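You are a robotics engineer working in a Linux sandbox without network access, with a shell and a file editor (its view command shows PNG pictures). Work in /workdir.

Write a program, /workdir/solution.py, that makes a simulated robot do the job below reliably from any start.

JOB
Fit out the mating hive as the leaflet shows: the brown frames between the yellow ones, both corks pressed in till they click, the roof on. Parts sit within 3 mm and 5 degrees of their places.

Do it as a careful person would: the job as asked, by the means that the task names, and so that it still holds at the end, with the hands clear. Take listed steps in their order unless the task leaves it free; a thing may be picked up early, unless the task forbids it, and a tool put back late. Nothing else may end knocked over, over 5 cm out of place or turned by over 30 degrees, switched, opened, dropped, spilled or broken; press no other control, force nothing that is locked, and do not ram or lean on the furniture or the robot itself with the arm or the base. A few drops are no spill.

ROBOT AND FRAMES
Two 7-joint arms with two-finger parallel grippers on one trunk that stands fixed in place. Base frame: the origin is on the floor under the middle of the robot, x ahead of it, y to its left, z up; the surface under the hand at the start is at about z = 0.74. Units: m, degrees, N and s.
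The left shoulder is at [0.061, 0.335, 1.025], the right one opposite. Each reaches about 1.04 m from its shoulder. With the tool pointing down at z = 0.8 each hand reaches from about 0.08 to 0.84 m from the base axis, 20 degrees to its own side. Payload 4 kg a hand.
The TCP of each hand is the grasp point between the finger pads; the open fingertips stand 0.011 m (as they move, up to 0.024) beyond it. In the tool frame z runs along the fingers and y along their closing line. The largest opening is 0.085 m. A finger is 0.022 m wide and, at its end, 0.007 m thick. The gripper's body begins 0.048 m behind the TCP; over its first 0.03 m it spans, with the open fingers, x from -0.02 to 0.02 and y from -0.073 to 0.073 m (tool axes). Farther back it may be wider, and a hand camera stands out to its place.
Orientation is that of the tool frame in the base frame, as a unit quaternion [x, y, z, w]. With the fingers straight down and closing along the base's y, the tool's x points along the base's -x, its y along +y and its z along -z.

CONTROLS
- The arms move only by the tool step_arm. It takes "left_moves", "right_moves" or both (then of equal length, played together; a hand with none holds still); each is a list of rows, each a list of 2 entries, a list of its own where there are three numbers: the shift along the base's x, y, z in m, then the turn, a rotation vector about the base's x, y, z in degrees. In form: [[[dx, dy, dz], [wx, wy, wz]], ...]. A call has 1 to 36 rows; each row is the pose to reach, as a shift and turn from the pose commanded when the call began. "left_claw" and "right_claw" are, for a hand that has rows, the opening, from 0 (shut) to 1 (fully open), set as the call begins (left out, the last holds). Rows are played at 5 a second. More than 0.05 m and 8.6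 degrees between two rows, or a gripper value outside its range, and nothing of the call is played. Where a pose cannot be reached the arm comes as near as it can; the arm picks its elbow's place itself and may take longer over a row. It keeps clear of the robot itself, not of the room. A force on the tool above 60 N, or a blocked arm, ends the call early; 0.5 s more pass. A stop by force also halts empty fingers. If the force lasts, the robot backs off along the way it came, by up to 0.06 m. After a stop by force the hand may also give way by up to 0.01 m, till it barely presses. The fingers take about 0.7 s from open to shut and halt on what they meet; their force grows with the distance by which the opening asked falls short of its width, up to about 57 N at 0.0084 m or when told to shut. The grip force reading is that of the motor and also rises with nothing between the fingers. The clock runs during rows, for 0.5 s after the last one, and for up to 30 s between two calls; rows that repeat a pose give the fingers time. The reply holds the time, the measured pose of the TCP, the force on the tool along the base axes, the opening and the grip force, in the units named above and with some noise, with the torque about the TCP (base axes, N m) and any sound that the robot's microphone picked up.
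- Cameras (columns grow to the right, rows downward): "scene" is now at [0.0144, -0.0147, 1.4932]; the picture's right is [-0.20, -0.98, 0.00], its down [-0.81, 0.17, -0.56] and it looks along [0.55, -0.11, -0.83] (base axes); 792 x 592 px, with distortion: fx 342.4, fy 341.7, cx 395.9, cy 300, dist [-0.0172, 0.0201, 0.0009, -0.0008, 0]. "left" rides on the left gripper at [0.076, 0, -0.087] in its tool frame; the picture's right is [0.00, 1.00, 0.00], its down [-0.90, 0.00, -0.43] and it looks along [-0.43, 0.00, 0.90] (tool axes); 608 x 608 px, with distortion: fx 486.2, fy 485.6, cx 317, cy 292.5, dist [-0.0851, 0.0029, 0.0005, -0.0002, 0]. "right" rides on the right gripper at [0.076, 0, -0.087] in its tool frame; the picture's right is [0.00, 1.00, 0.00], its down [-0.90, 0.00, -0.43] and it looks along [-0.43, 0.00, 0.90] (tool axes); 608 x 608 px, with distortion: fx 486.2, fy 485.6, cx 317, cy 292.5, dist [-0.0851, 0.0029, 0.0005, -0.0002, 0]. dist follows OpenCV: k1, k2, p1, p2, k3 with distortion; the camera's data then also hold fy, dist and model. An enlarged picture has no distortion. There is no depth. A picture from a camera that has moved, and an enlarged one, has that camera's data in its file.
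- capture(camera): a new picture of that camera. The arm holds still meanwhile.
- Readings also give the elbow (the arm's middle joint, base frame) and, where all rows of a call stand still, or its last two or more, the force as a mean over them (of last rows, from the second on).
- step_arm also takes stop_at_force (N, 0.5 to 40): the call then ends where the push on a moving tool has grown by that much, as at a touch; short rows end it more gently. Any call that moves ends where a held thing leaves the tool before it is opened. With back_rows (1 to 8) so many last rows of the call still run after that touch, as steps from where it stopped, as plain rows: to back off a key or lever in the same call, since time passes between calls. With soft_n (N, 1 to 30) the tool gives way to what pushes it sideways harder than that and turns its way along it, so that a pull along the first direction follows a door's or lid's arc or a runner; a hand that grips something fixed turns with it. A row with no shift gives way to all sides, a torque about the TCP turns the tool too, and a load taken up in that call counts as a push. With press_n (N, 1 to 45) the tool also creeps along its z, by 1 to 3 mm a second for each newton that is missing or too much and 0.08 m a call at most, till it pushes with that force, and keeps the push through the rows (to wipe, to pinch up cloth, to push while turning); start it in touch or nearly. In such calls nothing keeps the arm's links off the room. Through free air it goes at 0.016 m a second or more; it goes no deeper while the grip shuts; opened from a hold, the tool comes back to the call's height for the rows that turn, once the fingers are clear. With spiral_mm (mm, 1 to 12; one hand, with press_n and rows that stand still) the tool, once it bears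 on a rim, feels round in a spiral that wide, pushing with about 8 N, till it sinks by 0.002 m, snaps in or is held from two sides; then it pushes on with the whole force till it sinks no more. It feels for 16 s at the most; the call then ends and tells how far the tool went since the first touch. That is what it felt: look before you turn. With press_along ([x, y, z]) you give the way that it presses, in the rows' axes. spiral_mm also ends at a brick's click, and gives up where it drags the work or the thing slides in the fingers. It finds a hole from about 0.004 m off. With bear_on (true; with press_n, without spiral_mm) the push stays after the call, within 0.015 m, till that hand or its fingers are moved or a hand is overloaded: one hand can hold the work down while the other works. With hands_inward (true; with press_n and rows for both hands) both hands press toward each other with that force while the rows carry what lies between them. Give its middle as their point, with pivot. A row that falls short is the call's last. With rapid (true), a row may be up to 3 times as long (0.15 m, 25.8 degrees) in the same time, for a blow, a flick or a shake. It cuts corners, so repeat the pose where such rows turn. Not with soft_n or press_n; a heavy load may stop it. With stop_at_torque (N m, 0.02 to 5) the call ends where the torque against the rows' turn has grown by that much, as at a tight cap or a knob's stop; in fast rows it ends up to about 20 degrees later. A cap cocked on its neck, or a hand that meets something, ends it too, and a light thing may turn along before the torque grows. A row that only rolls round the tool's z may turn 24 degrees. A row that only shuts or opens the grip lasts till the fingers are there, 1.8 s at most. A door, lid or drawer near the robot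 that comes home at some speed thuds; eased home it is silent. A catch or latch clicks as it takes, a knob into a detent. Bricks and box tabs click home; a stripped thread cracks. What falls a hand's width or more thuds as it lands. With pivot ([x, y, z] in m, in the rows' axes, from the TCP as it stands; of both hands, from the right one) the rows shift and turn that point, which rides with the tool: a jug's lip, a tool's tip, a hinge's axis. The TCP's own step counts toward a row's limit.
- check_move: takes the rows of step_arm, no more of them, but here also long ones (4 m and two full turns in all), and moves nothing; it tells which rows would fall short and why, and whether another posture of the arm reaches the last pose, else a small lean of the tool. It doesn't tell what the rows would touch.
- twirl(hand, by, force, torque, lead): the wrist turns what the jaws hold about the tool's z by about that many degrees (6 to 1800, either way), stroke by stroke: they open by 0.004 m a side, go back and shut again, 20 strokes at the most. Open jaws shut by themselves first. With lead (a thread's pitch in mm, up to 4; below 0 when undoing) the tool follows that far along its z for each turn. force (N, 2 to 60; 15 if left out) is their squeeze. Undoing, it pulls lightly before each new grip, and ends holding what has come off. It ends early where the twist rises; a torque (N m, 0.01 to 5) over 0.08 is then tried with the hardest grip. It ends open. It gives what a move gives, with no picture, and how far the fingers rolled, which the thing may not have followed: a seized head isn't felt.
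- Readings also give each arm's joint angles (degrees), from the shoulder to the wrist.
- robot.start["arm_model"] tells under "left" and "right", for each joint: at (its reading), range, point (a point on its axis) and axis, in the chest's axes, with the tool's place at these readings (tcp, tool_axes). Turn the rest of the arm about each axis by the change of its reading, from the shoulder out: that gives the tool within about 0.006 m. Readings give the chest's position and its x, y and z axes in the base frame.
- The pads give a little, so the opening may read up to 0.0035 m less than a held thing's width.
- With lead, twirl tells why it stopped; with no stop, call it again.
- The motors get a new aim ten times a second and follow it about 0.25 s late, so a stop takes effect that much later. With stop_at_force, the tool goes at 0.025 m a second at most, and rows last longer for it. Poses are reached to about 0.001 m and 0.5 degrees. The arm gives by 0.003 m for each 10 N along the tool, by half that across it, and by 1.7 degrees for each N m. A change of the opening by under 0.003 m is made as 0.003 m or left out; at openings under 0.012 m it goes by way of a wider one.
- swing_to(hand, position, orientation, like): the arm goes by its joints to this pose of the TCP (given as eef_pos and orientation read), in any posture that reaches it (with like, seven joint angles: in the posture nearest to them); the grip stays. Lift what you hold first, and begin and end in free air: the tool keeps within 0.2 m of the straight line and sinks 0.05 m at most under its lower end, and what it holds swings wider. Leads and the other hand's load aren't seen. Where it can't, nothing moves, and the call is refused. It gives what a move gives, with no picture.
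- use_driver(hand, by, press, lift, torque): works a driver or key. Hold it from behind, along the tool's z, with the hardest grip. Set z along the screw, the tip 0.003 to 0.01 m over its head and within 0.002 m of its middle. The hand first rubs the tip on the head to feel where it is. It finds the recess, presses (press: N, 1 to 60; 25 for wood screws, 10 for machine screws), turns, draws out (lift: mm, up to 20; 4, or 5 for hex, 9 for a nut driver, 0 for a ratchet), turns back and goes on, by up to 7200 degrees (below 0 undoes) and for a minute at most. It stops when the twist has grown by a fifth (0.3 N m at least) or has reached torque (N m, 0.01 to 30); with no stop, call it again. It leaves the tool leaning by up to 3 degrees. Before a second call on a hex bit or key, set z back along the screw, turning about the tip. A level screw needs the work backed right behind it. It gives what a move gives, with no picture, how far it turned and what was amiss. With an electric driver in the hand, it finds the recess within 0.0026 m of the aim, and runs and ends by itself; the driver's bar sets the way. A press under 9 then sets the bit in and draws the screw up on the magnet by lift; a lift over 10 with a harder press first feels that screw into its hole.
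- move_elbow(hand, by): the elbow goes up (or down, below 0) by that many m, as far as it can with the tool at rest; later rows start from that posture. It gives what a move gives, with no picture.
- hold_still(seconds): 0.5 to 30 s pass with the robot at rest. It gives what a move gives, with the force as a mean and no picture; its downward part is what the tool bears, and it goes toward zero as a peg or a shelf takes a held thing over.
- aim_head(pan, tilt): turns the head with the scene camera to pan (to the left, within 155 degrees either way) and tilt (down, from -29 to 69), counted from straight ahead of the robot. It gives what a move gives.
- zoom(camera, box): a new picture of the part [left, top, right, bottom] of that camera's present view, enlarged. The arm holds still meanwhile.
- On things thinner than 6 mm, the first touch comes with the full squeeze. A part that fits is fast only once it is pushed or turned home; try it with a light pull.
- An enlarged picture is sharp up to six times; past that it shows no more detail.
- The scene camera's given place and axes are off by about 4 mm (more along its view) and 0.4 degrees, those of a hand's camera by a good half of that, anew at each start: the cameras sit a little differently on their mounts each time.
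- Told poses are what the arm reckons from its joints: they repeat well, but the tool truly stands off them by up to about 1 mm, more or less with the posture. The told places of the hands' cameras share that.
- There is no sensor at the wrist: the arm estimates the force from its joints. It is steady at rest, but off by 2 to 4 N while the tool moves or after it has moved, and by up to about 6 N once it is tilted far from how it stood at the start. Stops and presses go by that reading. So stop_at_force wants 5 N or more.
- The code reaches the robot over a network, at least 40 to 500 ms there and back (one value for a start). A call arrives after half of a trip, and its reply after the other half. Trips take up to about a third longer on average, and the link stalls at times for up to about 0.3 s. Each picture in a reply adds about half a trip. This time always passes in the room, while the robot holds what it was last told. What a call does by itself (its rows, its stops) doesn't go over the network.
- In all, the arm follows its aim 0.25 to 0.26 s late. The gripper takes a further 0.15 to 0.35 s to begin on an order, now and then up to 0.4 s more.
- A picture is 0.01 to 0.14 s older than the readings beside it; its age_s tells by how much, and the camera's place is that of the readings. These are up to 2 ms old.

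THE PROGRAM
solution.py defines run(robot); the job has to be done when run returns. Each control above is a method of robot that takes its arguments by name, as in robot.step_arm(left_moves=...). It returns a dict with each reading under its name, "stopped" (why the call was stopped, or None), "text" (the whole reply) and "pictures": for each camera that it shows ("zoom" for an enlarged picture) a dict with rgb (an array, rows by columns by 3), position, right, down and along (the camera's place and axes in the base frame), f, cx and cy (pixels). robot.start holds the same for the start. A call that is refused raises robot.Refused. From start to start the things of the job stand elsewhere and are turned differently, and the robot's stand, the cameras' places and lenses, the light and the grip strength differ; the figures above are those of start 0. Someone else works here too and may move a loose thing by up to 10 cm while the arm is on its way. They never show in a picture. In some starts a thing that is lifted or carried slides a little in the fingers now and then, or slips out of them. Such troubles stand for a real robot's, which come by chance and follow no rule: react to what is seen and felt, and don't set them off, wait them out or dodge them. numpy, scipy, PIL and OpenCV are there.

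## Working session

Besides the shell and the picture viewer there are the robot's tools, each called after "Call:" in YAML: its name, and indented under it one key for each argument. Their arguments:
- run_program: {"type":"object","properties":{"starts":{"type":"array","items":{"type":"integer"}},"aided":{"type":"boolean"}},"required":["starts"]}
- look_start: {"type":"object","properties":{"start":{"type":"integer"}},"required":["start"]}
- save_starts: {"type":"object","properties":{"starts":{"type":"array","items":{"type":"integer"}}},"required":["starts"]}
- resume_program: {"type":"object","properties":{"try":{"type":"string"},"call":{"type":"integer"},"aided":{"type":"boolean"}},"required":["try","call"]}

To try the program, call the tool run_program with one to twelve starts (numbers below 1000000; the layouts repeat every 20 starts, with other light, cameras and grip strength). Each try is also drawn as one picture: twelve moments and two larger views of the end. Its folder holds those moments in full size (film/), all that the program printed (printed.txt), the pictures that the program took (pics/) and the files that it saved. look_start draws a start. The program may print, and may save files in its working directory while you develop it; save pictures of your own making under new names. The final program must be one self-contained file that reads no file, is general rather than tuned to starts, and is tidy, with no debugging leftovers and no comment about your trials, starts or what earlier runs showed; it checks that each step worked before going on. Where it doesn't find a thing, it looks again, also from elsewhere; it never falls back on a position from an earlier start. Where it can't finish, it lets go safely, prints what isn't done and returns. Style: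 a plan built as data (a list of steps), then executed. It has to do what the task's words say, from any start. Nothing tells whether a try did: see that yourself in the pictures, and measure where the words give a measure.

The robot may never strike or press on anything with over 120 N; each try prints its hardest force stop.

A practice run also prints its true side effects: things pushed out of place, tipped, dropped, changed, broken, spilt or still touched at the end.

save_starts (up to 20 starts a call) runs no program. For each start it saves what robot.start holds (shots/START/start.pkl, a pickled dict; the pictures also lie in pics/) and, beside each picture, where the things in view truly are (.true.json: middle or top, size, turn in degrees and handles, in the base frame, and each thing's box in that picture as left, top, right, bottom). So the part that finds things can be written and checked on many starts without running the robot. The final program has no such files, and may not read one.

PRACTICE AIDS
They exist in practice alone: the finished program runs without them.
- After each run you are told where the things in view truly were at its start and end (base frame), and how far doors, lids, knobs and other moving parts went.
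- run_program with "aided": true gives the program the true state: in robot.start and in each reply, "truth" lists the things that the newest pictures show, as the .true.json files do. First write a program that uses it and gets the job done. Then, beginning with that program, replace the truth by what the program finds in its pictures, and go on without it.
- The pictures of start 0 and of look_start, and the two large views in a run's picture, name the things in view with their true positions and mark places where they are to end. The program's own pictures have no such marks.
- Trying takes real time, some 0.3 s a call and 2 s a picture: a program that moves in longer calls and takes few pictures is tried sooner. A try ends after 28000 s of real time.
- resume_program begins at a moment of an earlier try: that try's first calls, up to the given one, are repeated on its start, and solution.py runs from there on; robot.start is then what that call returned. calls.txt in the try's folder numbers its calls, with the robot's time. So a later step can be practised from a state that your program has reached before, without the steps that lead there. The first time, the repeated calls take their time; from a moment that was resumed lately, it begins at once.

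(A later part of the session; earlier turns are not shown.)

View /tmp/a.png

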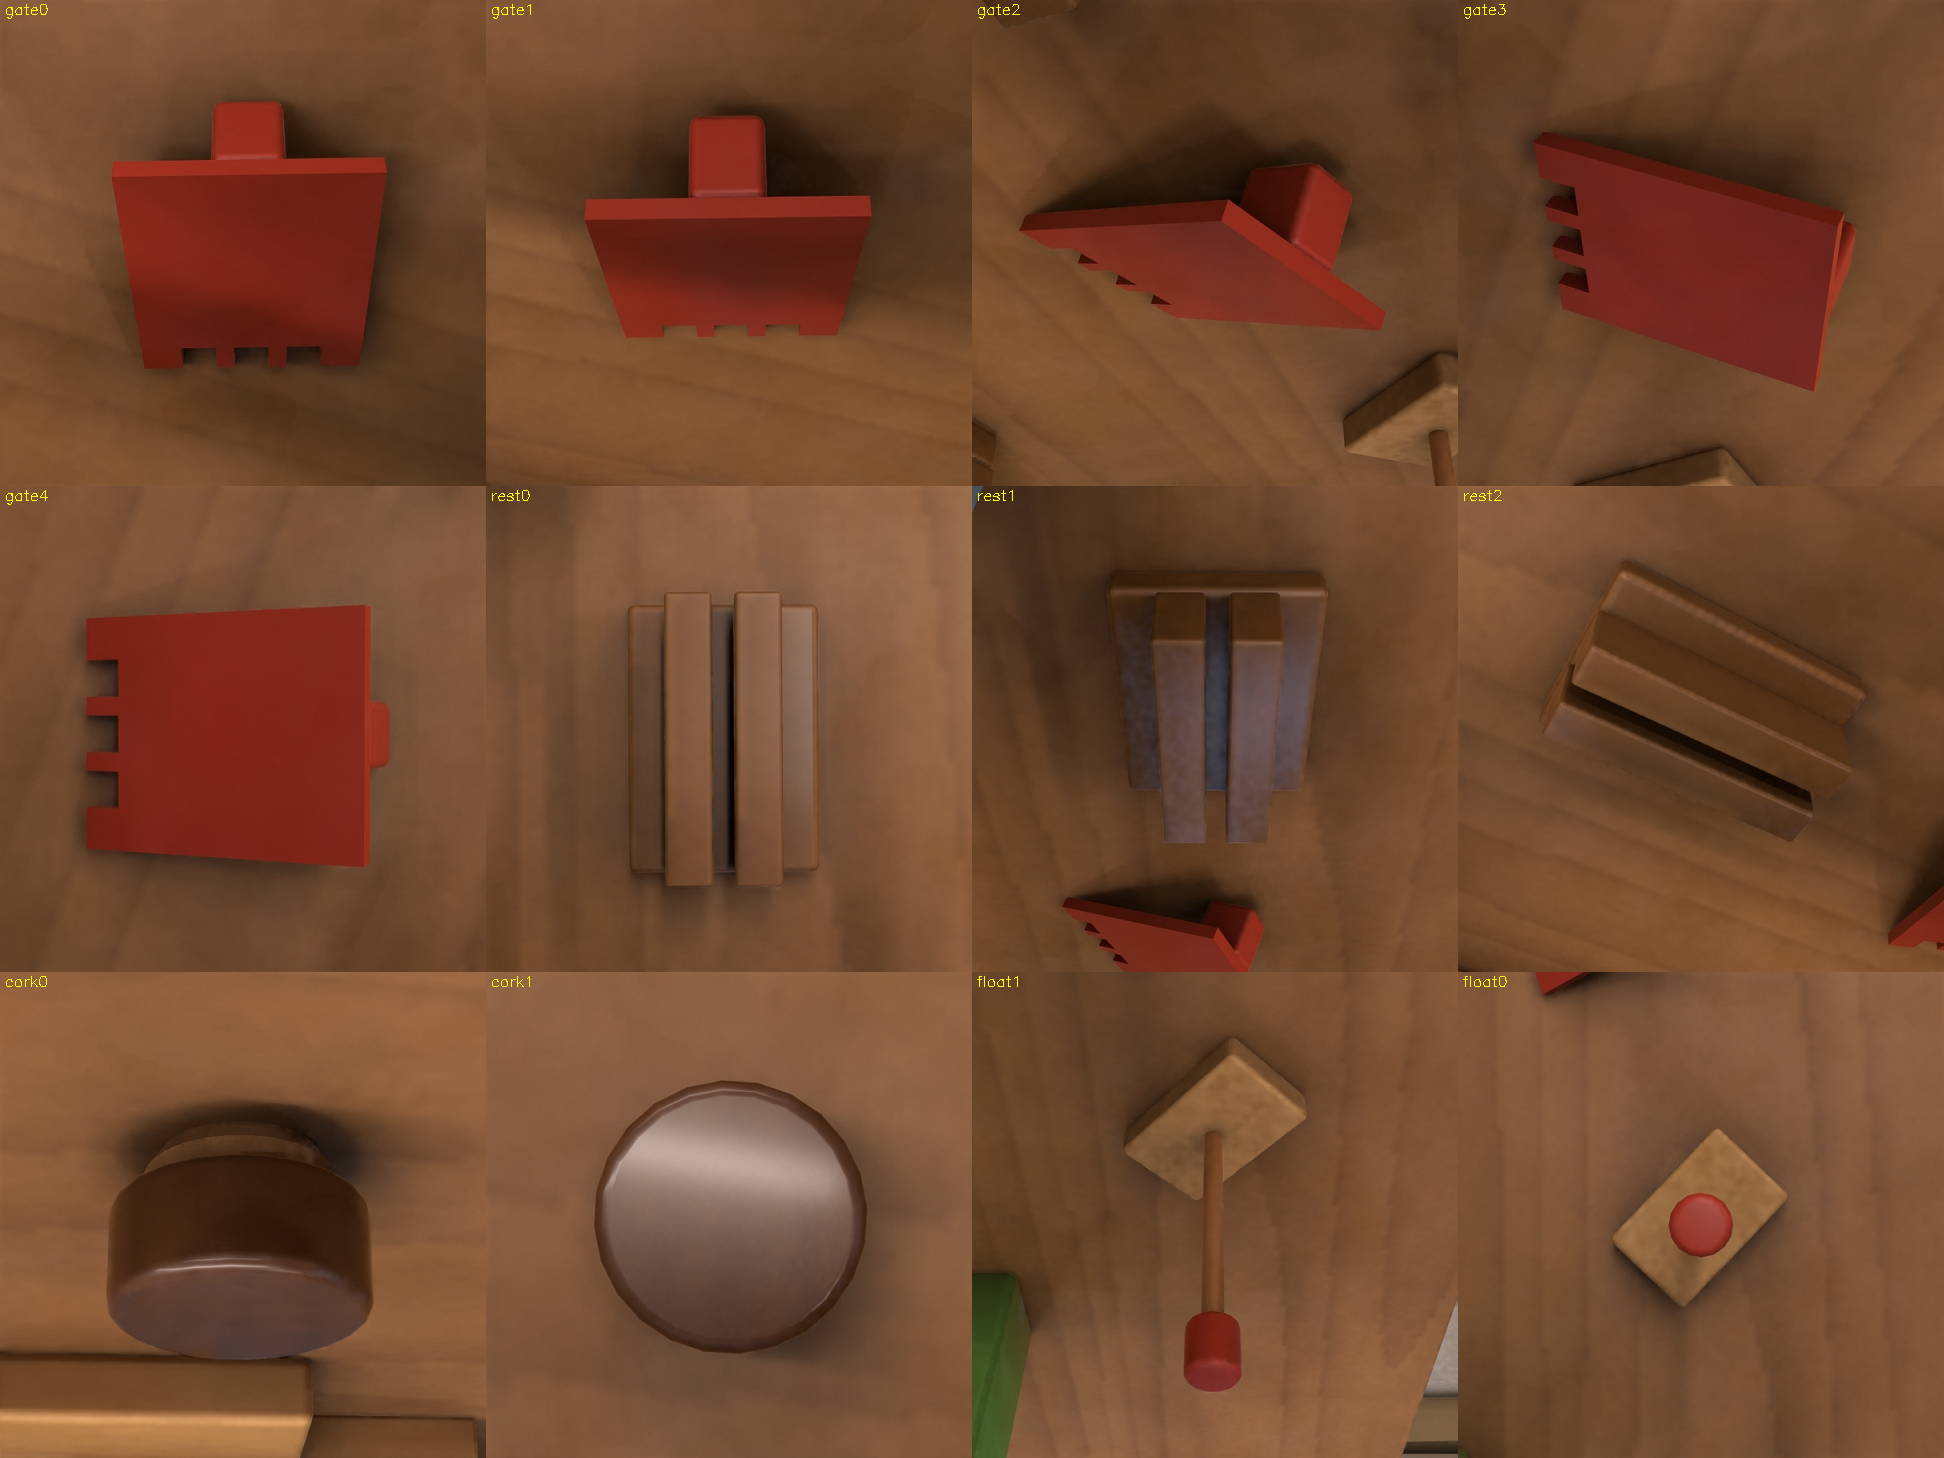

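View /tmp/b.png

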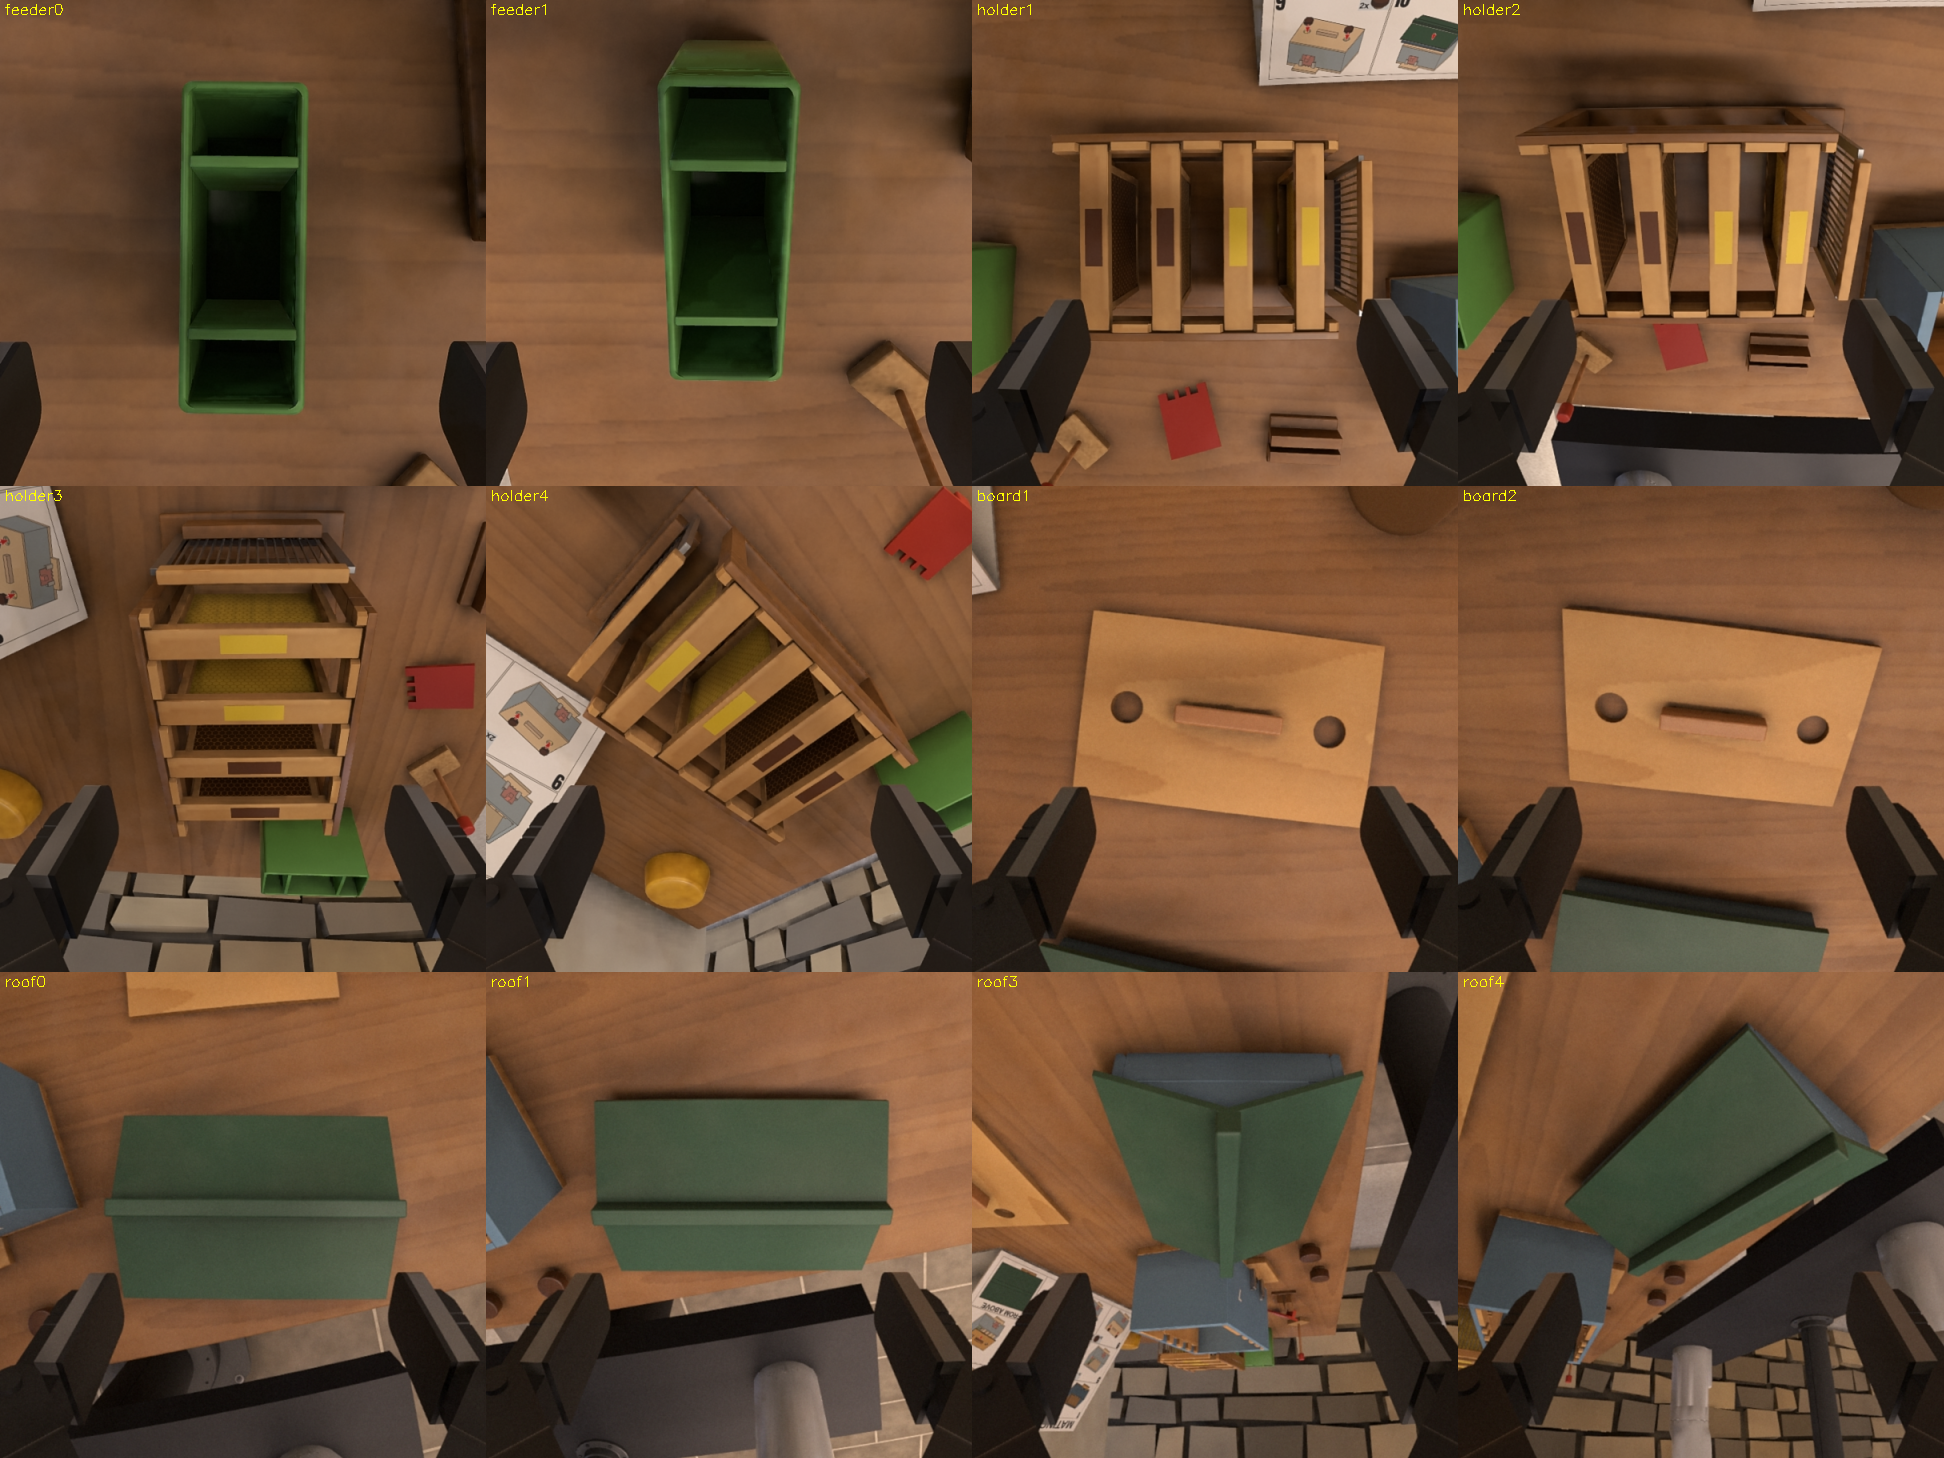

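```bash
mkdir -p /workdir/src; cd /workdir
cat > src/10_geometry.py <<'EOF'
"""Fit out the mating hive as its leaflet shows.

Every thing is a small model of convex solids.  Things are found by matching these models to the
cameras' pictures, grasps are chosen by reach and clearance, and the plan at the end of this file is
carried out step by step, each step being checked by eye before the next one begins.
"""
import itertools
from dataclasses import dataclass, field

import cv2
import numpy as np
from scipy.spatial import ConvexHull
from scipy.spatial.transform import Rotation

MM = 0.001
TABLE = 0.74
UP = np.array([0.0, 0.0, 1.0])


# ---------------------------------------------------------------------------------------------
# Poses (4 x 4 matrices; lengths in m, angles in degrees)
# ---------------------------------------------------------------------------------------------

def pose(position=(0, 0, 0), rotation=None):
    T = np.eye(4)
    T[:3, 3] = position
    if rotation is not None:
        T[:3, :3] = rotation
    return T


def shift(x=0.0, y=0.0, z=0.0):
    return pose((x, y, z))


def turn(axis, degrees):
    return pose(rotation=Rotation.from_euler(axis, degrees, degrees=True).as_matrix())


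def inverse(T):
    return pose(-T[:3, :3].T @ T[:3, 3], T[:3, :3].T)


def apply(T, points):
    return np.asarray(points) @ T[:3, :3].T + T[:3, 3]


def twist(T):
    """Shift and rotation vector (radians) of a pose, as six numbers."""
    return np.r_[T[:3, 3], Rotation.from_matrix(T[:3, :3]).as_rotvec()]


def untwist(six):
    return pose(six[:3], Rotation.from_rotvec(six[3:]).as_matrix())


def apart(A, B):
    """Distance and angle between two poses."""
    six = twist(inverse(A) @ B)
    return np.linalg.norm(six[:3]), np.degrees(np.linalg.norm(six[3:]))


def heading(vector):
    return np.degrees(np.arctan2(vector[1], vector[0]))


def wrap(degrees):
    return (degrees + 180.0) % 360.0 - 180.0


def unit(v):
    v = np.asarray(v, float)
    return v / np.maximum(np.linalg.norm(v, axis=-1, keepdims=True), 1e-12)


# ---------------------------------------------------------------------------------------------
# Solids and shapes
# ---------------------------------------------------------------------------------------------

class Solid:
    """A convex piece of one paint, given by its corners in mm; its edges may be rounded."""

    def __init__(self, corners, paint, rounded=0.0):
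        self.corners = np.array(corners, float) * MM
        self.paint = paint
        self.rounded = rounded * MM
        equations = ConvexHull(self.corners).equations
        self.planes = equations[np.sort(np.unique(equations.round(6) + 0.0, axis=0, return_index=True)[1])]
        on = np.abs(self.corners @ self.planes[:, :3].T + self.planes[:, 3]) < 1e-7
        self.edges = []
        for a, b in itertools.combinations(range(len(self.planes)), 2):
            ends = self.corners[on[:, a] & on[:, b]]
            if len(ends) == 2:
                self.edges.append([ends[0], ends[1], self.planes[a, :3], self.planes[b, :3]])


def box(x, y, z, paint, rounded=0.0):
    return Solid(list(itertools.product(x, y, z)), paint, rounded)


def prism(axis, span, outline, paint, rounded=0.0):
    """An outline in the two other axes, drawn out along one axis."""
    return Solid([np.insert(np.array(p, float), "xyz".index(axis), s) for p in outline for s in span], paint, rounded)


def barrel(rings, paint, at=(0, 0), rounded=0.0, sides=24):
    """An upright round piece through rings of (radius, height)."""
    angles = np.arange(sides) * 2 * np.pi / sides
    return Solid([(at[0] + r * np.cos(a), at[1] + r * np.sin(a), z) for r, z in rings for a in angles], paint, rounded)


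class Shape:
    """The solids of one thing, in its own frame."""

    def __init__(self, solids):
        self.solids = solids
        self.edges = np.array([edge for s in solids for edge in s.edges])
        self.rounded = np.array([s.rounded for s in solids for _ in s.edges])
        self.corners = np.vstack([s.corners for s in solids])
        self.low, self.high = self.corners.min(0), self.corners.max(0)
        self.middle = (self.low + self.high) / 2
        self.radius = np.linalg.norm(self.corners - self.middle, axis=1).max()

    def distance(self, points):
        """A lower bound of each point's distance from the shape; below zero inside it."""
        return np.min([(points @ s.planes[:, :3].T + s.planes[:, 3]).max(1) for s in self.solids], axis=0)
EOF
cat > src/30_vision.py <<'EOF'


# ---------------------------------------------------------------------------------------------
# Pictures and the edges that a model should show in them
# ---------------------------------------------------------------------------------------------

class View:
    """One picture with the place of its camera."""

    def __init__(self, camera, picture, mount):
        self.camera = camera
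        self.mount = mount
        axes = np.column_stack([picture[k] for k in ("right", "down", "along")])
        self.told = pose(picture["position"], Rotation.from_matrix(axes).as_matrix())
        self.nudge = np.eye(4)
        self.focal = np.array([picture["f"], picture.get("fy", picture["f"])], float)
        self.centre = np.array([picture["cx"], picture["cy"]], float)
        self.dist = np.array(picture.get("dist", np.zeros(5)), float)
        self.rgb = cv2.GaussianBlur(np.asarray(picture["rgb"], np.float32), (0, 0), 0.7)
        self.size = np.array(self.rgb.shape[1::-1])
        self.blockers = []

    @property
    def pose(self):
        return self.told @ self.mount.error @ self.nudge

    def pixels(self, local):
        """Pixels of points that are given in the camera's frame."""
        depth = np.maximum(local[..., 2], 1e-3)
        x, y = np.clip(local[..., 0] / depth, -1.6, 1.6), np.clip(local[..., 1] / depth, -1.6, 1.6)
        k1, k2, p1, p2, k3 = self.dist
        r2 = x * x + y * y
        radial = 1 + r2 * (k1 + r2 * (k2 + r2 * k3))
        u = x * radial + 2 * p1 * x * y + p2 * (r2 + 2 * x * x)
        v = y * radial + p1 * (r2 + 2 * y * y) + 2 * p2 * x * y
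        return np.stack([u, v], -1) * self.focal + self.centre

    def project(self, points):
        return self.pixels(apply(inverse(self.pose), points))

    def inside(self, pixels, margin=0):
        return np.all((pixels >= margin) & (pixels <= self.size - 1 - margin), axis=-1)

    def colours(self, pixels):
        return cv2.remap(self.rgb, pixels.astype(np.float32), None, cv2.INTER_LINEAR, borderMode=cv2.BORDER_REPLICATE)

    def tint(self, rgb):
        return tint(rgb) - self.mount.cast


@dataclass
class Mount:
    """What has been learnt about one camera: how it truly sits, and its colour cast."""
    error: np.ndarray = field(default_factory=lambda: np.eye(4))
    cast: np.ndarray = field(default_factory=lambda: np.zeros(2))


def tint(rgb):
    """Colour without brightness: the logarithms of red and of blue over green."""
    log = np.log(rgb + 6.0)
    return np.stack([log[..., 0] - log[..., 1], log[..., 2] - log[..., 1]], -1)


def likeness(tints, paint):
    """How well tints suit a paint (given by its number), from 0 to 1."""
    dull, vivid = PAINT_TINTS[paint, 0], PAINT_TINTS[paint, 1]
    span = vivid - dull
    share = np.clip(((tints - dull) * span).sum(-1) / (span * span).sum(-1), 0, 1)
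    miss = tints - dull - share[..., None] * span
    return np.exp(-0.5 * (miss * miss).sum(-1) / PAINT_SPREAD[paint] ** 2)


def cast_rays(camera, rays, bodies):
    """First hits of rays (camera frame, z = 1) on (shape, pose) pairs: depth, body, paint, normal."""
    depth = np.full(len(rays), np.inf)
    body, paint, normal = np.full(len(rays), -1), np.zeros(len(rays), int), np.zeros((len(rays), 3))
    if len(rays) == 0:
        return depth, body, paint, normal
    low, high = rays[:, :2].min(0), rays[:, :2].max(0)
    for number, (shape, T) in enumerate(bodies):
        local = inverse(camera) @ T
        middle = apply(local, shape.middle)
        if middle[2] > 1.5 * shape.radius:
            half = 2.0 * shape.radius / (middle[2] - shape.radius)
            if np.any(middle[:2] / middle[2] + half < low) or np.any(middle[:2] / middle[2] - half > high):
                continue
        for solid in shape.solids:
            corners = apply(local, solid.corners)
            if corners[:, 2].max() < 0.005:
                continue
            pick = np.arange(len(rays))
            if corners[:, 2].min() > 0.005:
                flat = corners[:, :2] / corners[:, 2:]
                (u0, v0), (u1, v1) = flat.min(0), flat.max(0)
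                pick = np.flatnonzero((rays[:, 0] >= u0) & (rays[:, 0] <= u1) & (rays[:, 1] >= v0) & (rays[:, 1] <= v1))
            if len(pick) == 0:
                continue
            normals = solid.planes[:, :3] @ local[:3, :3].T
            slope = rays[pick] @ normals.T
            slope[np.abs(slope) < 1e-12] = 1e-12
            at = (normals @ local[:3, 3] - solid.planes[:, 3]) / slope
            enter = np.where(slope < 0, at, -np.inf)
            first = enter.max(1)
            hit = (first < np.where(slope > 0, at, np.inf).min(1)) & (first > 0.005) & (first < depth[pick])
            where = pick[hit]
            depth[where], body[where], paint[where] = first[hit], number, PAINTS.index(solid.paint)
            normal[where] = normals[enter[hit].argmax(1)]
    return depth, body, paint, normal


@dataclass
class Outline:
    """Points on the edges of a shape that a camera sees, with the paints on either side."""
    points: np.ndarray
    tangents: np.ndarray
    paints: np.ndarray
    weights: np.ndarray
    edge: np.ndarray


def outline(shape, T, camera, others, spacing, gap, keep=None):
    """Visible edge points; spacing and the gap at which both sides are probed are angles (radians)."""
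    eye = apply(inverse(T), camera[:3, 3])
    start, end, first, second = shape.edges.transpose(1, 0, 2)
    toward = eye - (start + end) / 2
    facing = np.stack([(toward * first).sum(1), (toward * second).sum(1)]) > 0
    sharp = (first * second).sum(1) < 0.9
    seen_length = np.linalg.norm(np.cross(end - start, unit(toward)), axis=1) / np.linalg.norm(toward, axis=1)
    count = np.minimum(np.floor(seen_length / spacing + 0.6), 120).astype(int)
    count *= (facing[0] != facing[1]) | (facing[0] & sharp)
    edge = np.repeat(np.arange(len(count)), count)
    share = (np.arange(len(edge)) - np.repeat(np.cumsum(count) - count, count) + 0.5) / count[edge]
    points = start[edge] + share[:, None] * (end - start)[edge]
    tangents = unit(end - start)[edge]
    to_camera = inverse(camera) @ T
    local = apply(to_camera, points)
    ok = local[:, 2] > 0.02
    if keep is not None:
        ok &= keep(local)
    edge, points, tangents, local = edge[ok], points[ok], tangents[ok], local[ok]

    across = unit(np.cross(tangents, points - eye))
    reach = np.linalg.norm(local, axis=1)
    probe = across @ to_camera[:3, :3].T * (gap * reach)[:, None]
    rays = np.vstack([local - probe, local + probe])
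    depth, body, paint, normal = (a.reshape(2, len(edge), *a.shape[1:])
                                  for a in cast_rays(camera, rays / rays[:, 2:], [(shape, T)] + list(others)))
    behind = depth - local[:, 2]
    slack = 0.5 * MM + 6 * gap * reach
    visible = np.any((body == 0) & (behind < slack), axis=0) & np.all(behind > -slack, axis=0)
    step = np.minimum(behind, 1.0).max(0) > 2 * slack
    fold = (normal[0] * normal[1]).sum(1) < 0.9
    painted = paint[0] != paint[1]
    ok = visible & (step | fold | painted)
    weights = np.where(painted, 1.0, 0.6)

    bisector = first[edge] + second[edge]
    outward = across * np.sign((across * bisector).sum(1))[:, None]
    outward = np.where(np.all(facing[:, edge], axis=0)[:, None], unit(bisector), outward)
    inset = outward - bisector / (1 + (first * second).sum(1)[edge, None])
    points = points + inset * (shape.rounded * sharp)[edge, None]
    return Outline(points[ok], tangents[ok], paint.T[ok], weights[ok], edge[ok])


class Match:
    """The outline of one thing in one view, and the picture's edges that may belong to it."""
    CHOICES = 4

    def __init__(self, thing, view, others, reach):
        self.thing, self.view = thing, view
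        camera, focal = view.pose, view.focal[0]
        line = outline(thing.shape, thing.pose, camera, list(others) + view.blockers, 7 / focal, 1.5 / focal,
                       keep=lambda local: view.inside(view.pixels(local), 4))
        self.line = line
        self.count = len(line.points)
        if self.count == 0:
            return
        local = apply(inverse(camera) @ thing.pose, line.points)
        self.scale = focal / local[:, 2]
        self.start = view.pixels(local)
        along = unit(view.project(apply(thing.pose, line.points + line.tangents * 0.2 * MM)) - self.start)
        self.normal = np.stack([along[:, 1], -along[:, 0]], 1)
        width = int(np.clip(reach * np.median(self.scale), 4, 40)) + 3
        steps = np.arange(-width, width + 1.0)
        profile = self.start[:, None] + steps[:, None] * self.normal[:, None]
        strips = [view.colours(profile + k * along[:, None]) for k in (-3, -1.5, 0, 1.5, 3)]
        colour = np.mean(strips, axis=0)
        light = colour[:, 1:-1].mean(2) + 15
        slope = np.linalg.norm(colour[:, 2:] - colour[:, :-2], axis=2)
        crosswise = np.linalg.norm(strips[3] + strips[4] - strips[0] - strips[1], axis=2)[:, 1:-1] / 4.5
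        left, mid, right = slope[:, 1:-3], slope[:, 2:-2], slope[:, 3:-1]
        strength = np.maximum(mid - crosswise[:, 2:-2], 0) / light[:, 2:-2]
        quality = strength ** 2 / (strength ** 2 + 0.09 ** 2) * (1 + 0.25 * np.minimum(strength, 1)) / 1.25
        tints = view.tint(colour)
        for side, seen in ((0, tints[:, :-6]), (1, tints[:, 6:])):
            quality = quality * (0.25 + 0.75 * likeness(seen, line.paints[:, side, None]))
        quality[(mid < left) | (mid <= right)] = 0
        peak = steps[3:-3] + 0.5 * (right - left) / np.maximum(2 * mid - left - right, 1e-6)
        best = np.argsort(-quality, axis=1)[:, :self.CHOICES]
        self.quality = np.take_along_axis(quality, best, 1)
        self.offsets = np.where(self.quality > 0, np.take_along_axis(peak, best, 1), 0.0)

    def misses(self):
        """From each point as it now projects to each of its candidate edges, in pixels."""
        now = self.view.project(apply(self.thing.pose, self.line.points))
        return self.offsets - ((now - self.start) * self.normal).sum(1)[:, None]

    def pull(self, tolerance):
        """Each point's likeliest miss (pixels) and its weight, for a tolerance in m."""
        misses = self.misses()
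        spread = np.hypot(tolerance * self.scale, 0.7)
        belief = self.quality * np.exp(-0.5 * (misses / spread[:, None]) ** 2)
        best = belief.argmax(1)[:, None]
        weight = np.take_along_axis(belief, best, 1)[:, 0] * self.line.weights
        return np.take_along_axis(misses, best, 1)[:, 0], weight, spread

    def slopes(self):
        """Change of the points' pixels along their normals with a twist of the thing and of the camera."""
        to_camera = inverse(self.view.pose) @ self.thing.pose
        local = apply(to_camera, self.line.points)
        here = self.view.pixels(local)
        grad = np.stack([((self.view.pixels(local + 1e-5 * e) - here) * self.normal).sum(1) for e in np.eye(3)], 1) / 1e-5
        own = grad @ to_camera[:3, :3]
        return np.hstack([own, np.cross(self.line.points, own)]), -np.hstack([grad, np.cross(local, grad)])


class Unknown:
    """A pose to be estimated: an attribute of some object, with what is believed about it beforehand.

    The spreads (three in mm, three in degrees) hold in the given frame, which rides with the pose.
    """

    def __init__(self, owner, attribute, spread, frame=None, expected=None):
        self.owner, self.attribute = owner, attribute
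        self.expected = self.value.copy() if expected is None else expected
        frame = np.eye(4) if frame is None else frame
        back = inverse(frame)
        carry = np.zeros((6, 6))
        carry[:3, :3] = carry[3:, 3:] = back[:3, :3]
        carry[:3, 3:] = np.cross(back[:3, 3], back[:3, :3].T).T
        self.root = carry / np.r_[np.array(spread[:3]) * MM, np.radians(spread[3:])][:, None]
        self.covariance = None

    @property
    def value(self):
        return getattr(self.owner, self.attribute)

    def move(self, six):
        setattr(self.owner, self.attribute, self.value @ untwist(six))


def adjust(matches, unknowns, tolerance, rounds=4):
    """Move the unknown poses so that the outlines fall on the edges found (robust least squares)."""
    column = {(id(u.owner), u.attribute): 6 * i for i, u in enumerate(unknowns)}
    size = 6 * len(unknowns)
    for _ in range(rounds):
        normal, right = np.zeros((size, size)), np.zeros(size)
        for i, u in enumerate(unknowns):
            block = slice(6 * i, 6 * i + 6)
            normal[block, block] = u.root.T @ u.root
            right[block] = -normal[block, block] @ twist(inverse(u.expected) @ u.value)
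        for match in matches:
            miss, weight, spread = match.pull(tolerance)
            of_thing, of_camera = match.slopes()
            rows = np.zeros((match.count, size))
            for key, slope in (((id(match.thing), "pose"), of_thing), ((id(match.view), "nudge"), of_camera),
                               ((id(match.view.mount), "error"), of_camera)):
                if key in column:
                    rows[:, column[key]:column[key] + 6] = slope
            weight = weight / (4 * spread ** 2)
            normal += rows.T @ (rows * weight[:, None])
            right += rows.T @ (miss * weight)
        covariance = np.linalg.inv(normal)
        change = covariance @ right
        for i, u in enumerate(unknowns):
            u.move(change[6 * i:6 * i + 6])
            u.covariance = covariance[6 * i:6 * i + 6, 6 * i:6 * i + 6]


def fit(things, views, unknowns, others=(), tolerances=(2.0, 1.0, 0.5, 0.3)):
    """Fit things to views with ever smaller tolerances (mm).  Gives the last matches."""
    for tolerance in tolerances:
        matches = [Match(thing, view, [(o.shape, o.pose) for o in list(things) + list(others) if o is not thing],
                         3 * tolerance * MM) for thing in things for view in views]
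        matches = [m for m in matches if m.count]
        adjust(matches, unknowns, tolerance * MM)
    return matches


def agreement(matches, tolerance=0.5):
    """The share of the expected outline that the pictures bear out, and how many points it has."""
    total = sum(m.line.weights.sum() for m in matches)
    found = sum(m.pull(tolerance * MM)[1].sum() for m in matches)
    return found / max(total, 1e-9), sum(m.count for m in matches)
EOF
cat > dev/dims.py <<'EOF'
# parametric models for measuring
import sys; sys.path.insert(0,'/workdir/dev')
from types import SimpleNamespace as NS
PAINT_TABLE = {
    "any": ((0.0, 0.0), (0.1, 0.1), 99.0),
    "wood": ((0.15, -0.1), (0.55, -0.8), 0.2),
    "blue": ((-0.05, 0.05), (-0.4, 0.3), 0.16),
    "green": ((-0.25, -0.3), (-0.7, -1.0), 0.22),
    "moss": ((-0.08, -0.1), (-0.35, -0.35), 0.14),
    "red": ((0.8, 0.0), (1.5, -0.2), 0.25),
    "yellow": ((0.15, -0.8), (0.2, -1.6), 0.18),
    "brown": ((0.2, -0.05), (0.7, -0.4), 0.2),
    "metal": ((0.0, 0.0), (0.1, 0.1), 99.0),
    "paper": ((0.0, 0.0), (0.15, -0.15), 0.14),
}
exec(open('/workdir/src/10_geometry.py').read())
PAINTS = list(PAINT_TABLE)
PAINT_TINTS = np.array([v[:2] for v in PAINT_TABLE.values()])
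PAINT_SPREAD = np.array([v[2] for v in PAINT_TABLE.values()])
exec(open('/workdir/src/30_vision.py').read())
import json, glob
def load(path,mount):
    d=json.load(open(path+'.json')); d['rgb']=cv2.imread(path+'.png')[:,:,::-1]
    v=View('x',d,mount); v.name=path.split('/')[-1]; return v
def overlay(view,things,sc=1.5,others=()):
    im=cv2.resize(np.clip(view.rgb[:,:,::-1]*1.3,0,255).astype(np.uint8),None,fx=sc,fy=sc,interpolation=cv2.INTER_CUBIC)
    for t in things:
        m=Match(t,view,[(o.shape,o.pose) for o in list(things)+list(others) if o is not t],1.5*MM)
        if not m.count: continue
        w=m.pull(0.5*MM)[1]/m.line.weights
        for p,k in zip(m.start,w):
            cv2.circle(im,tuple(((p+0.5)*sc*8-4).astype(int)),8,(0,255,0) if k>0.3 else (255,0,255),-1,cv2.LINE_AA,3)
    cv2.putText(im,getattr(view,'name',''),(4,14),0,0.5,(0,255,255),1)
    return im
def montage(ims,cols,out):
    h=max(i.shape[0] for i in ims); w=max(i.shape[1] for i in ims)
    rows=-(-len(ims)//cols); M=np.zeros((rows*h,cols*w,3),np.uint8)
    for k,i in enumerate(ims): M[k//cols*h:k//cols*h+i.shape[0],k%cols*w:k%cols*w+i.shape[1]]=i
    cv2.imwrite(out,M)
class T_:
    def __init__(s,shape,pose): s.shape=shape; s.pose=pose
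def measure(make,P,free,thing,views,unk,others=(),tols=(1.0,0.7,0.5,0.3,0.3)):
    """joint fit of dims + unknown poses"""
    P=dict(P)
    for tol in tols:
        thing.shape=make(NS(**P))
        ms=[m for m in (Match(thing,v,[(o.shape,o.pose) for o in others],3*tol*MM) for v in views) if m.count]
        E=thing.shape.edges; D=[]
        for k in free:
            E2=make(NS(**{**P,k:P[k]+0.01})).edges
            # match edges by nearest ends
            mid=(E[:,0]+E[:,1])/2; mid2=(E2[:,0]+E2[:,1])/2
            key=np.hstack([mid*1000,E[:,2]+E[:,3]]); key2=np.hstack([mid2*1000,E2[:,2]+E2[:,3]])
            j=np.argmin(((key[:,None]-key2[None])**2).sum(2),1)
            D.append((mid2[j]-mid)/0.01)
        D=np.array(D)
        col={(id(u.owner),u.attribute):6*i for i,u in enumerate(unk)}; n=6*len(unk); N=n+len(free)
        dP=np.zeros(len(free))
        for it in range(4):
            A=np.zeros((N,N)); b=np.zeros(N)
            for i,u in enumerate(unk):
                B=slice(6*i,6*i+6); A[B,B]=u.root.T@u.root; b[B]=-A[B,B]@twist(inverse(u.expected)@u.value)
            A[n:,n:]=np.eye(len(free))/2**2
            for m in ms:
                miss,w,sp=m.pull(tol*MM); jt,jc=m.slopes(); rows=np.zeros((m.count,N))
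                for key,s in (((id(m.thing),'pose'),jt),((id(m.view),'nudge'),jc),((id(m.view.mount),'error'),jc)):
                    if key in col: rows[:,col[key]:col[key]+6]=s
                rows[:,n:]=np.einsum('kni,ni->nk',D[:,m.line.edge],jt[:,:3])
                w=w/(4*sp**2); A+=rows.T@(rows*w[:,None]); b+=rows.T@(miss*w)
            C=np.linalg.inv(A); x=C@b
            for i,u in enumerate(unk): u.move(x[6*i:6*i+6])
            for m in ms: m.line.points+=np.einsum('kni,k->ni',D[:,m.line.edge],x[n:])
            dP+=x[n:]
        for k,d in zip(free,dP): P[k]+=d
    thing.shape=make(NS(**P))
    print(' '.join('%s=%.2f(%.2f)'%(k,P[k],s) for k,s in zip(free,np.sqrt(np.diag(C)[n:]))), 'agree %.2f'%agreement(ms)[0])
    return P
def six(T):
    t=twist(T); return np.round(np.r_[t[:3]*1000,np.degrees(t[3:])],2)
EOF
cat > dev/m_hive.py <<'EOF'
exec(open('/workdir/dev/dims.py').read())
def hive(p):
    s=[box((-114.5,114.5),(-72,72),(0,p.floor),'wood',0.3)]
    for k in (-1,1):
        s.append(box((k*p.ix,k*114.5),(-72,72),(p.floor,124),'blue',p.r))
        s.append(box((-p.ix,p.ix),(k*p.wy,k*72),(p.floor,124),'blue',p.r))
        s.append(box((-p.ix,p.ix),(k*p.iy,k*p.wy),(p.floor,p.ledge),'wood'))
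        c=[p.s0+i*p.pitch for i in range(4)]
        spans=[(-p.ix,c[0]-p.hs,0,1)]+[(c[i]+p.hs,c[i+1]-p.hs,1,1) for i in range(3)]+[(c[3]+p.hs,p.ix,1,0)]
        for a,b,ca,cb in spans:
            s.append(prism('y',(k*p.iy,k*p.wy),[(a,p.ledge),(b,p.ledge),(b,p.top-p.cv),(b-cb*p.ch,p.top),(a+ca*p.ch,p.top),(a,p.top-p.cv)],'wood'))
        for j in (-1,1):
            s.append(box((p.gx+j*p.gi,p.gx+j*p.go),(k*p.gy,k*p.iy),(p.floor,p.gtop),'wood'))
        s.append(box((p.ex+k*p.li,p.ex+k*p.ro),(-72-p.ly,-72-p.ry),(p.floor,p.ltop),'metal',0.3))
        s.append(prism('y',(-72-p.ry,-72),[(p.ex+k*p.ri,p.floor),(p.ex+k*p.ro,p.floor),(p.ex+k*p.ro,p.rtop),(p.ex+k*p.rc,p.rtop),(p.ex+k*p.ri,p.rtop-p.rv)],'metal'))
    s.append(box((p.ex-p.aw,p.ex+p.aw),(-72-p.al,-72),(0,p.floor),'wood',1.0))
    s.append(box((p.ex-p.hw,p.ex+p.hw),(-72.2,-72),(p.floor,p.htop),'brown'))
    return Shape(s)
P=dict(floor=10,ix=102.5,wy=66,iy=60,ledge=112,s0=-83.5,pitch=36,hs=11,top=122,cv=3,ch=1.5,gx=50,gi=3,go=7,gy=55,gtop=108,ex=-29,li=19,ro=32,ry=6,ly=8,ltop=38,ri=26,rc=28,rtop=44,rv=5,aw=45,al=32,hw=20,htop=18,r=0.5)
if __name__=='__main__':
    mount=Mount()
    views=[load(f'/workdir/geo/hive{i}',mount) for i in range(13)]+[load('/workdir/geo/entrance0',mount)]
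    T=shift(0.454,-0.032,0.74)@turn('z',-83)@shift(0,0.016,0)
    h=T_(hive(NS(**P)),T)
    unk=[Unknown(h,'pose',(5,5,0.3,0.02,0.02,2)),Unknown(mount,'error',(3,3,3,.3,.3,.3))]
    ms=fit([h],views,unk,tolerances=(4,3,2,1,0.5))
    print(six(h.pose),six(mount.error),agreement(ms))
    unk+=[Unknown(v,'nudge',(.5,.5,.5,.1,.1,.1)) for v in views]
    ms=fit([h],views,unk,tolerances=(1,0.5,0.3))
    print(six(h.pose),six(mount.error),agreement(ms))
    for v in views: print(v.name,six(v.nudge))
    np.save('/workdir/dev/mount_left.npy',mount.error); np.save('/workdir/dev/hive_pose.npy',h.pose)
    montage([overlay(views[i],[h]) for i in (2,4,12,13)],2,'/tmp/a.png')
EOF
time python3 dev/m_hive.py
```

```text
[ 4.7124e+02 -3.0450e+01  7.4162e+02  1.0000e-02 -1.0000e-02 -8.3910e+01] [ 1.19 -0.57  0.61  0.08  0.02  0.54] (np.float64(0.5842111725151322), 10675)
[ 4.7132e+02 -3.0410e+01  7.4016e+02 -0.0000e+00 -1.0000e-02 -8.3420e+01] [ 0.85 -0.69  1.83  0.13  0.1   0.06] (np.float64(0.6061463956912111), 10694)
hive0 [-0.08 -0.07  0.31  0.01  0.02 -0.03]
hive1 [-0.12 -0.08 -0.08  0.04 -0.01 -0.09]
hive2 [ 0.06 -0.29 -0.    0.01 -0.01 -0.08]
hive3 [ 0.18  0.29  0.3  -0.03  0.01  0.01]
hive4 [-0.   -0.17 -0.55 -0.13  0.05 -0.01]
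hive5 [ 0.14  0.26  0.18 -0.02  0.    0.01]
hive6 [-0.02 -0.08 -0.2   0.07 -0.01  0.04]
hive7 [ 0.16 -0.19  0.02  0.02  0.04 -0.03]
hive8 [-0.08  0.23  0.22  0.    0.    0.06]
hive9 [ 0.08  0.19 -0.03 -0.04 -0.03  0.05]
hive10 [-0.3   0.1  -0.01 -0.06 -0.06  0.  ]
hive11 [ 0.12  0.07 -0.19  0.    0.    0.03]
hive12 [-0.05 -0.2   0.1  -0.    0.01  0.03]
entrance0 [-0.05 -0.07 -0.02  0.15 -0.01  0.  ]
real	0m2.627s
user	0m2.886s
sys	0m0.204s
```

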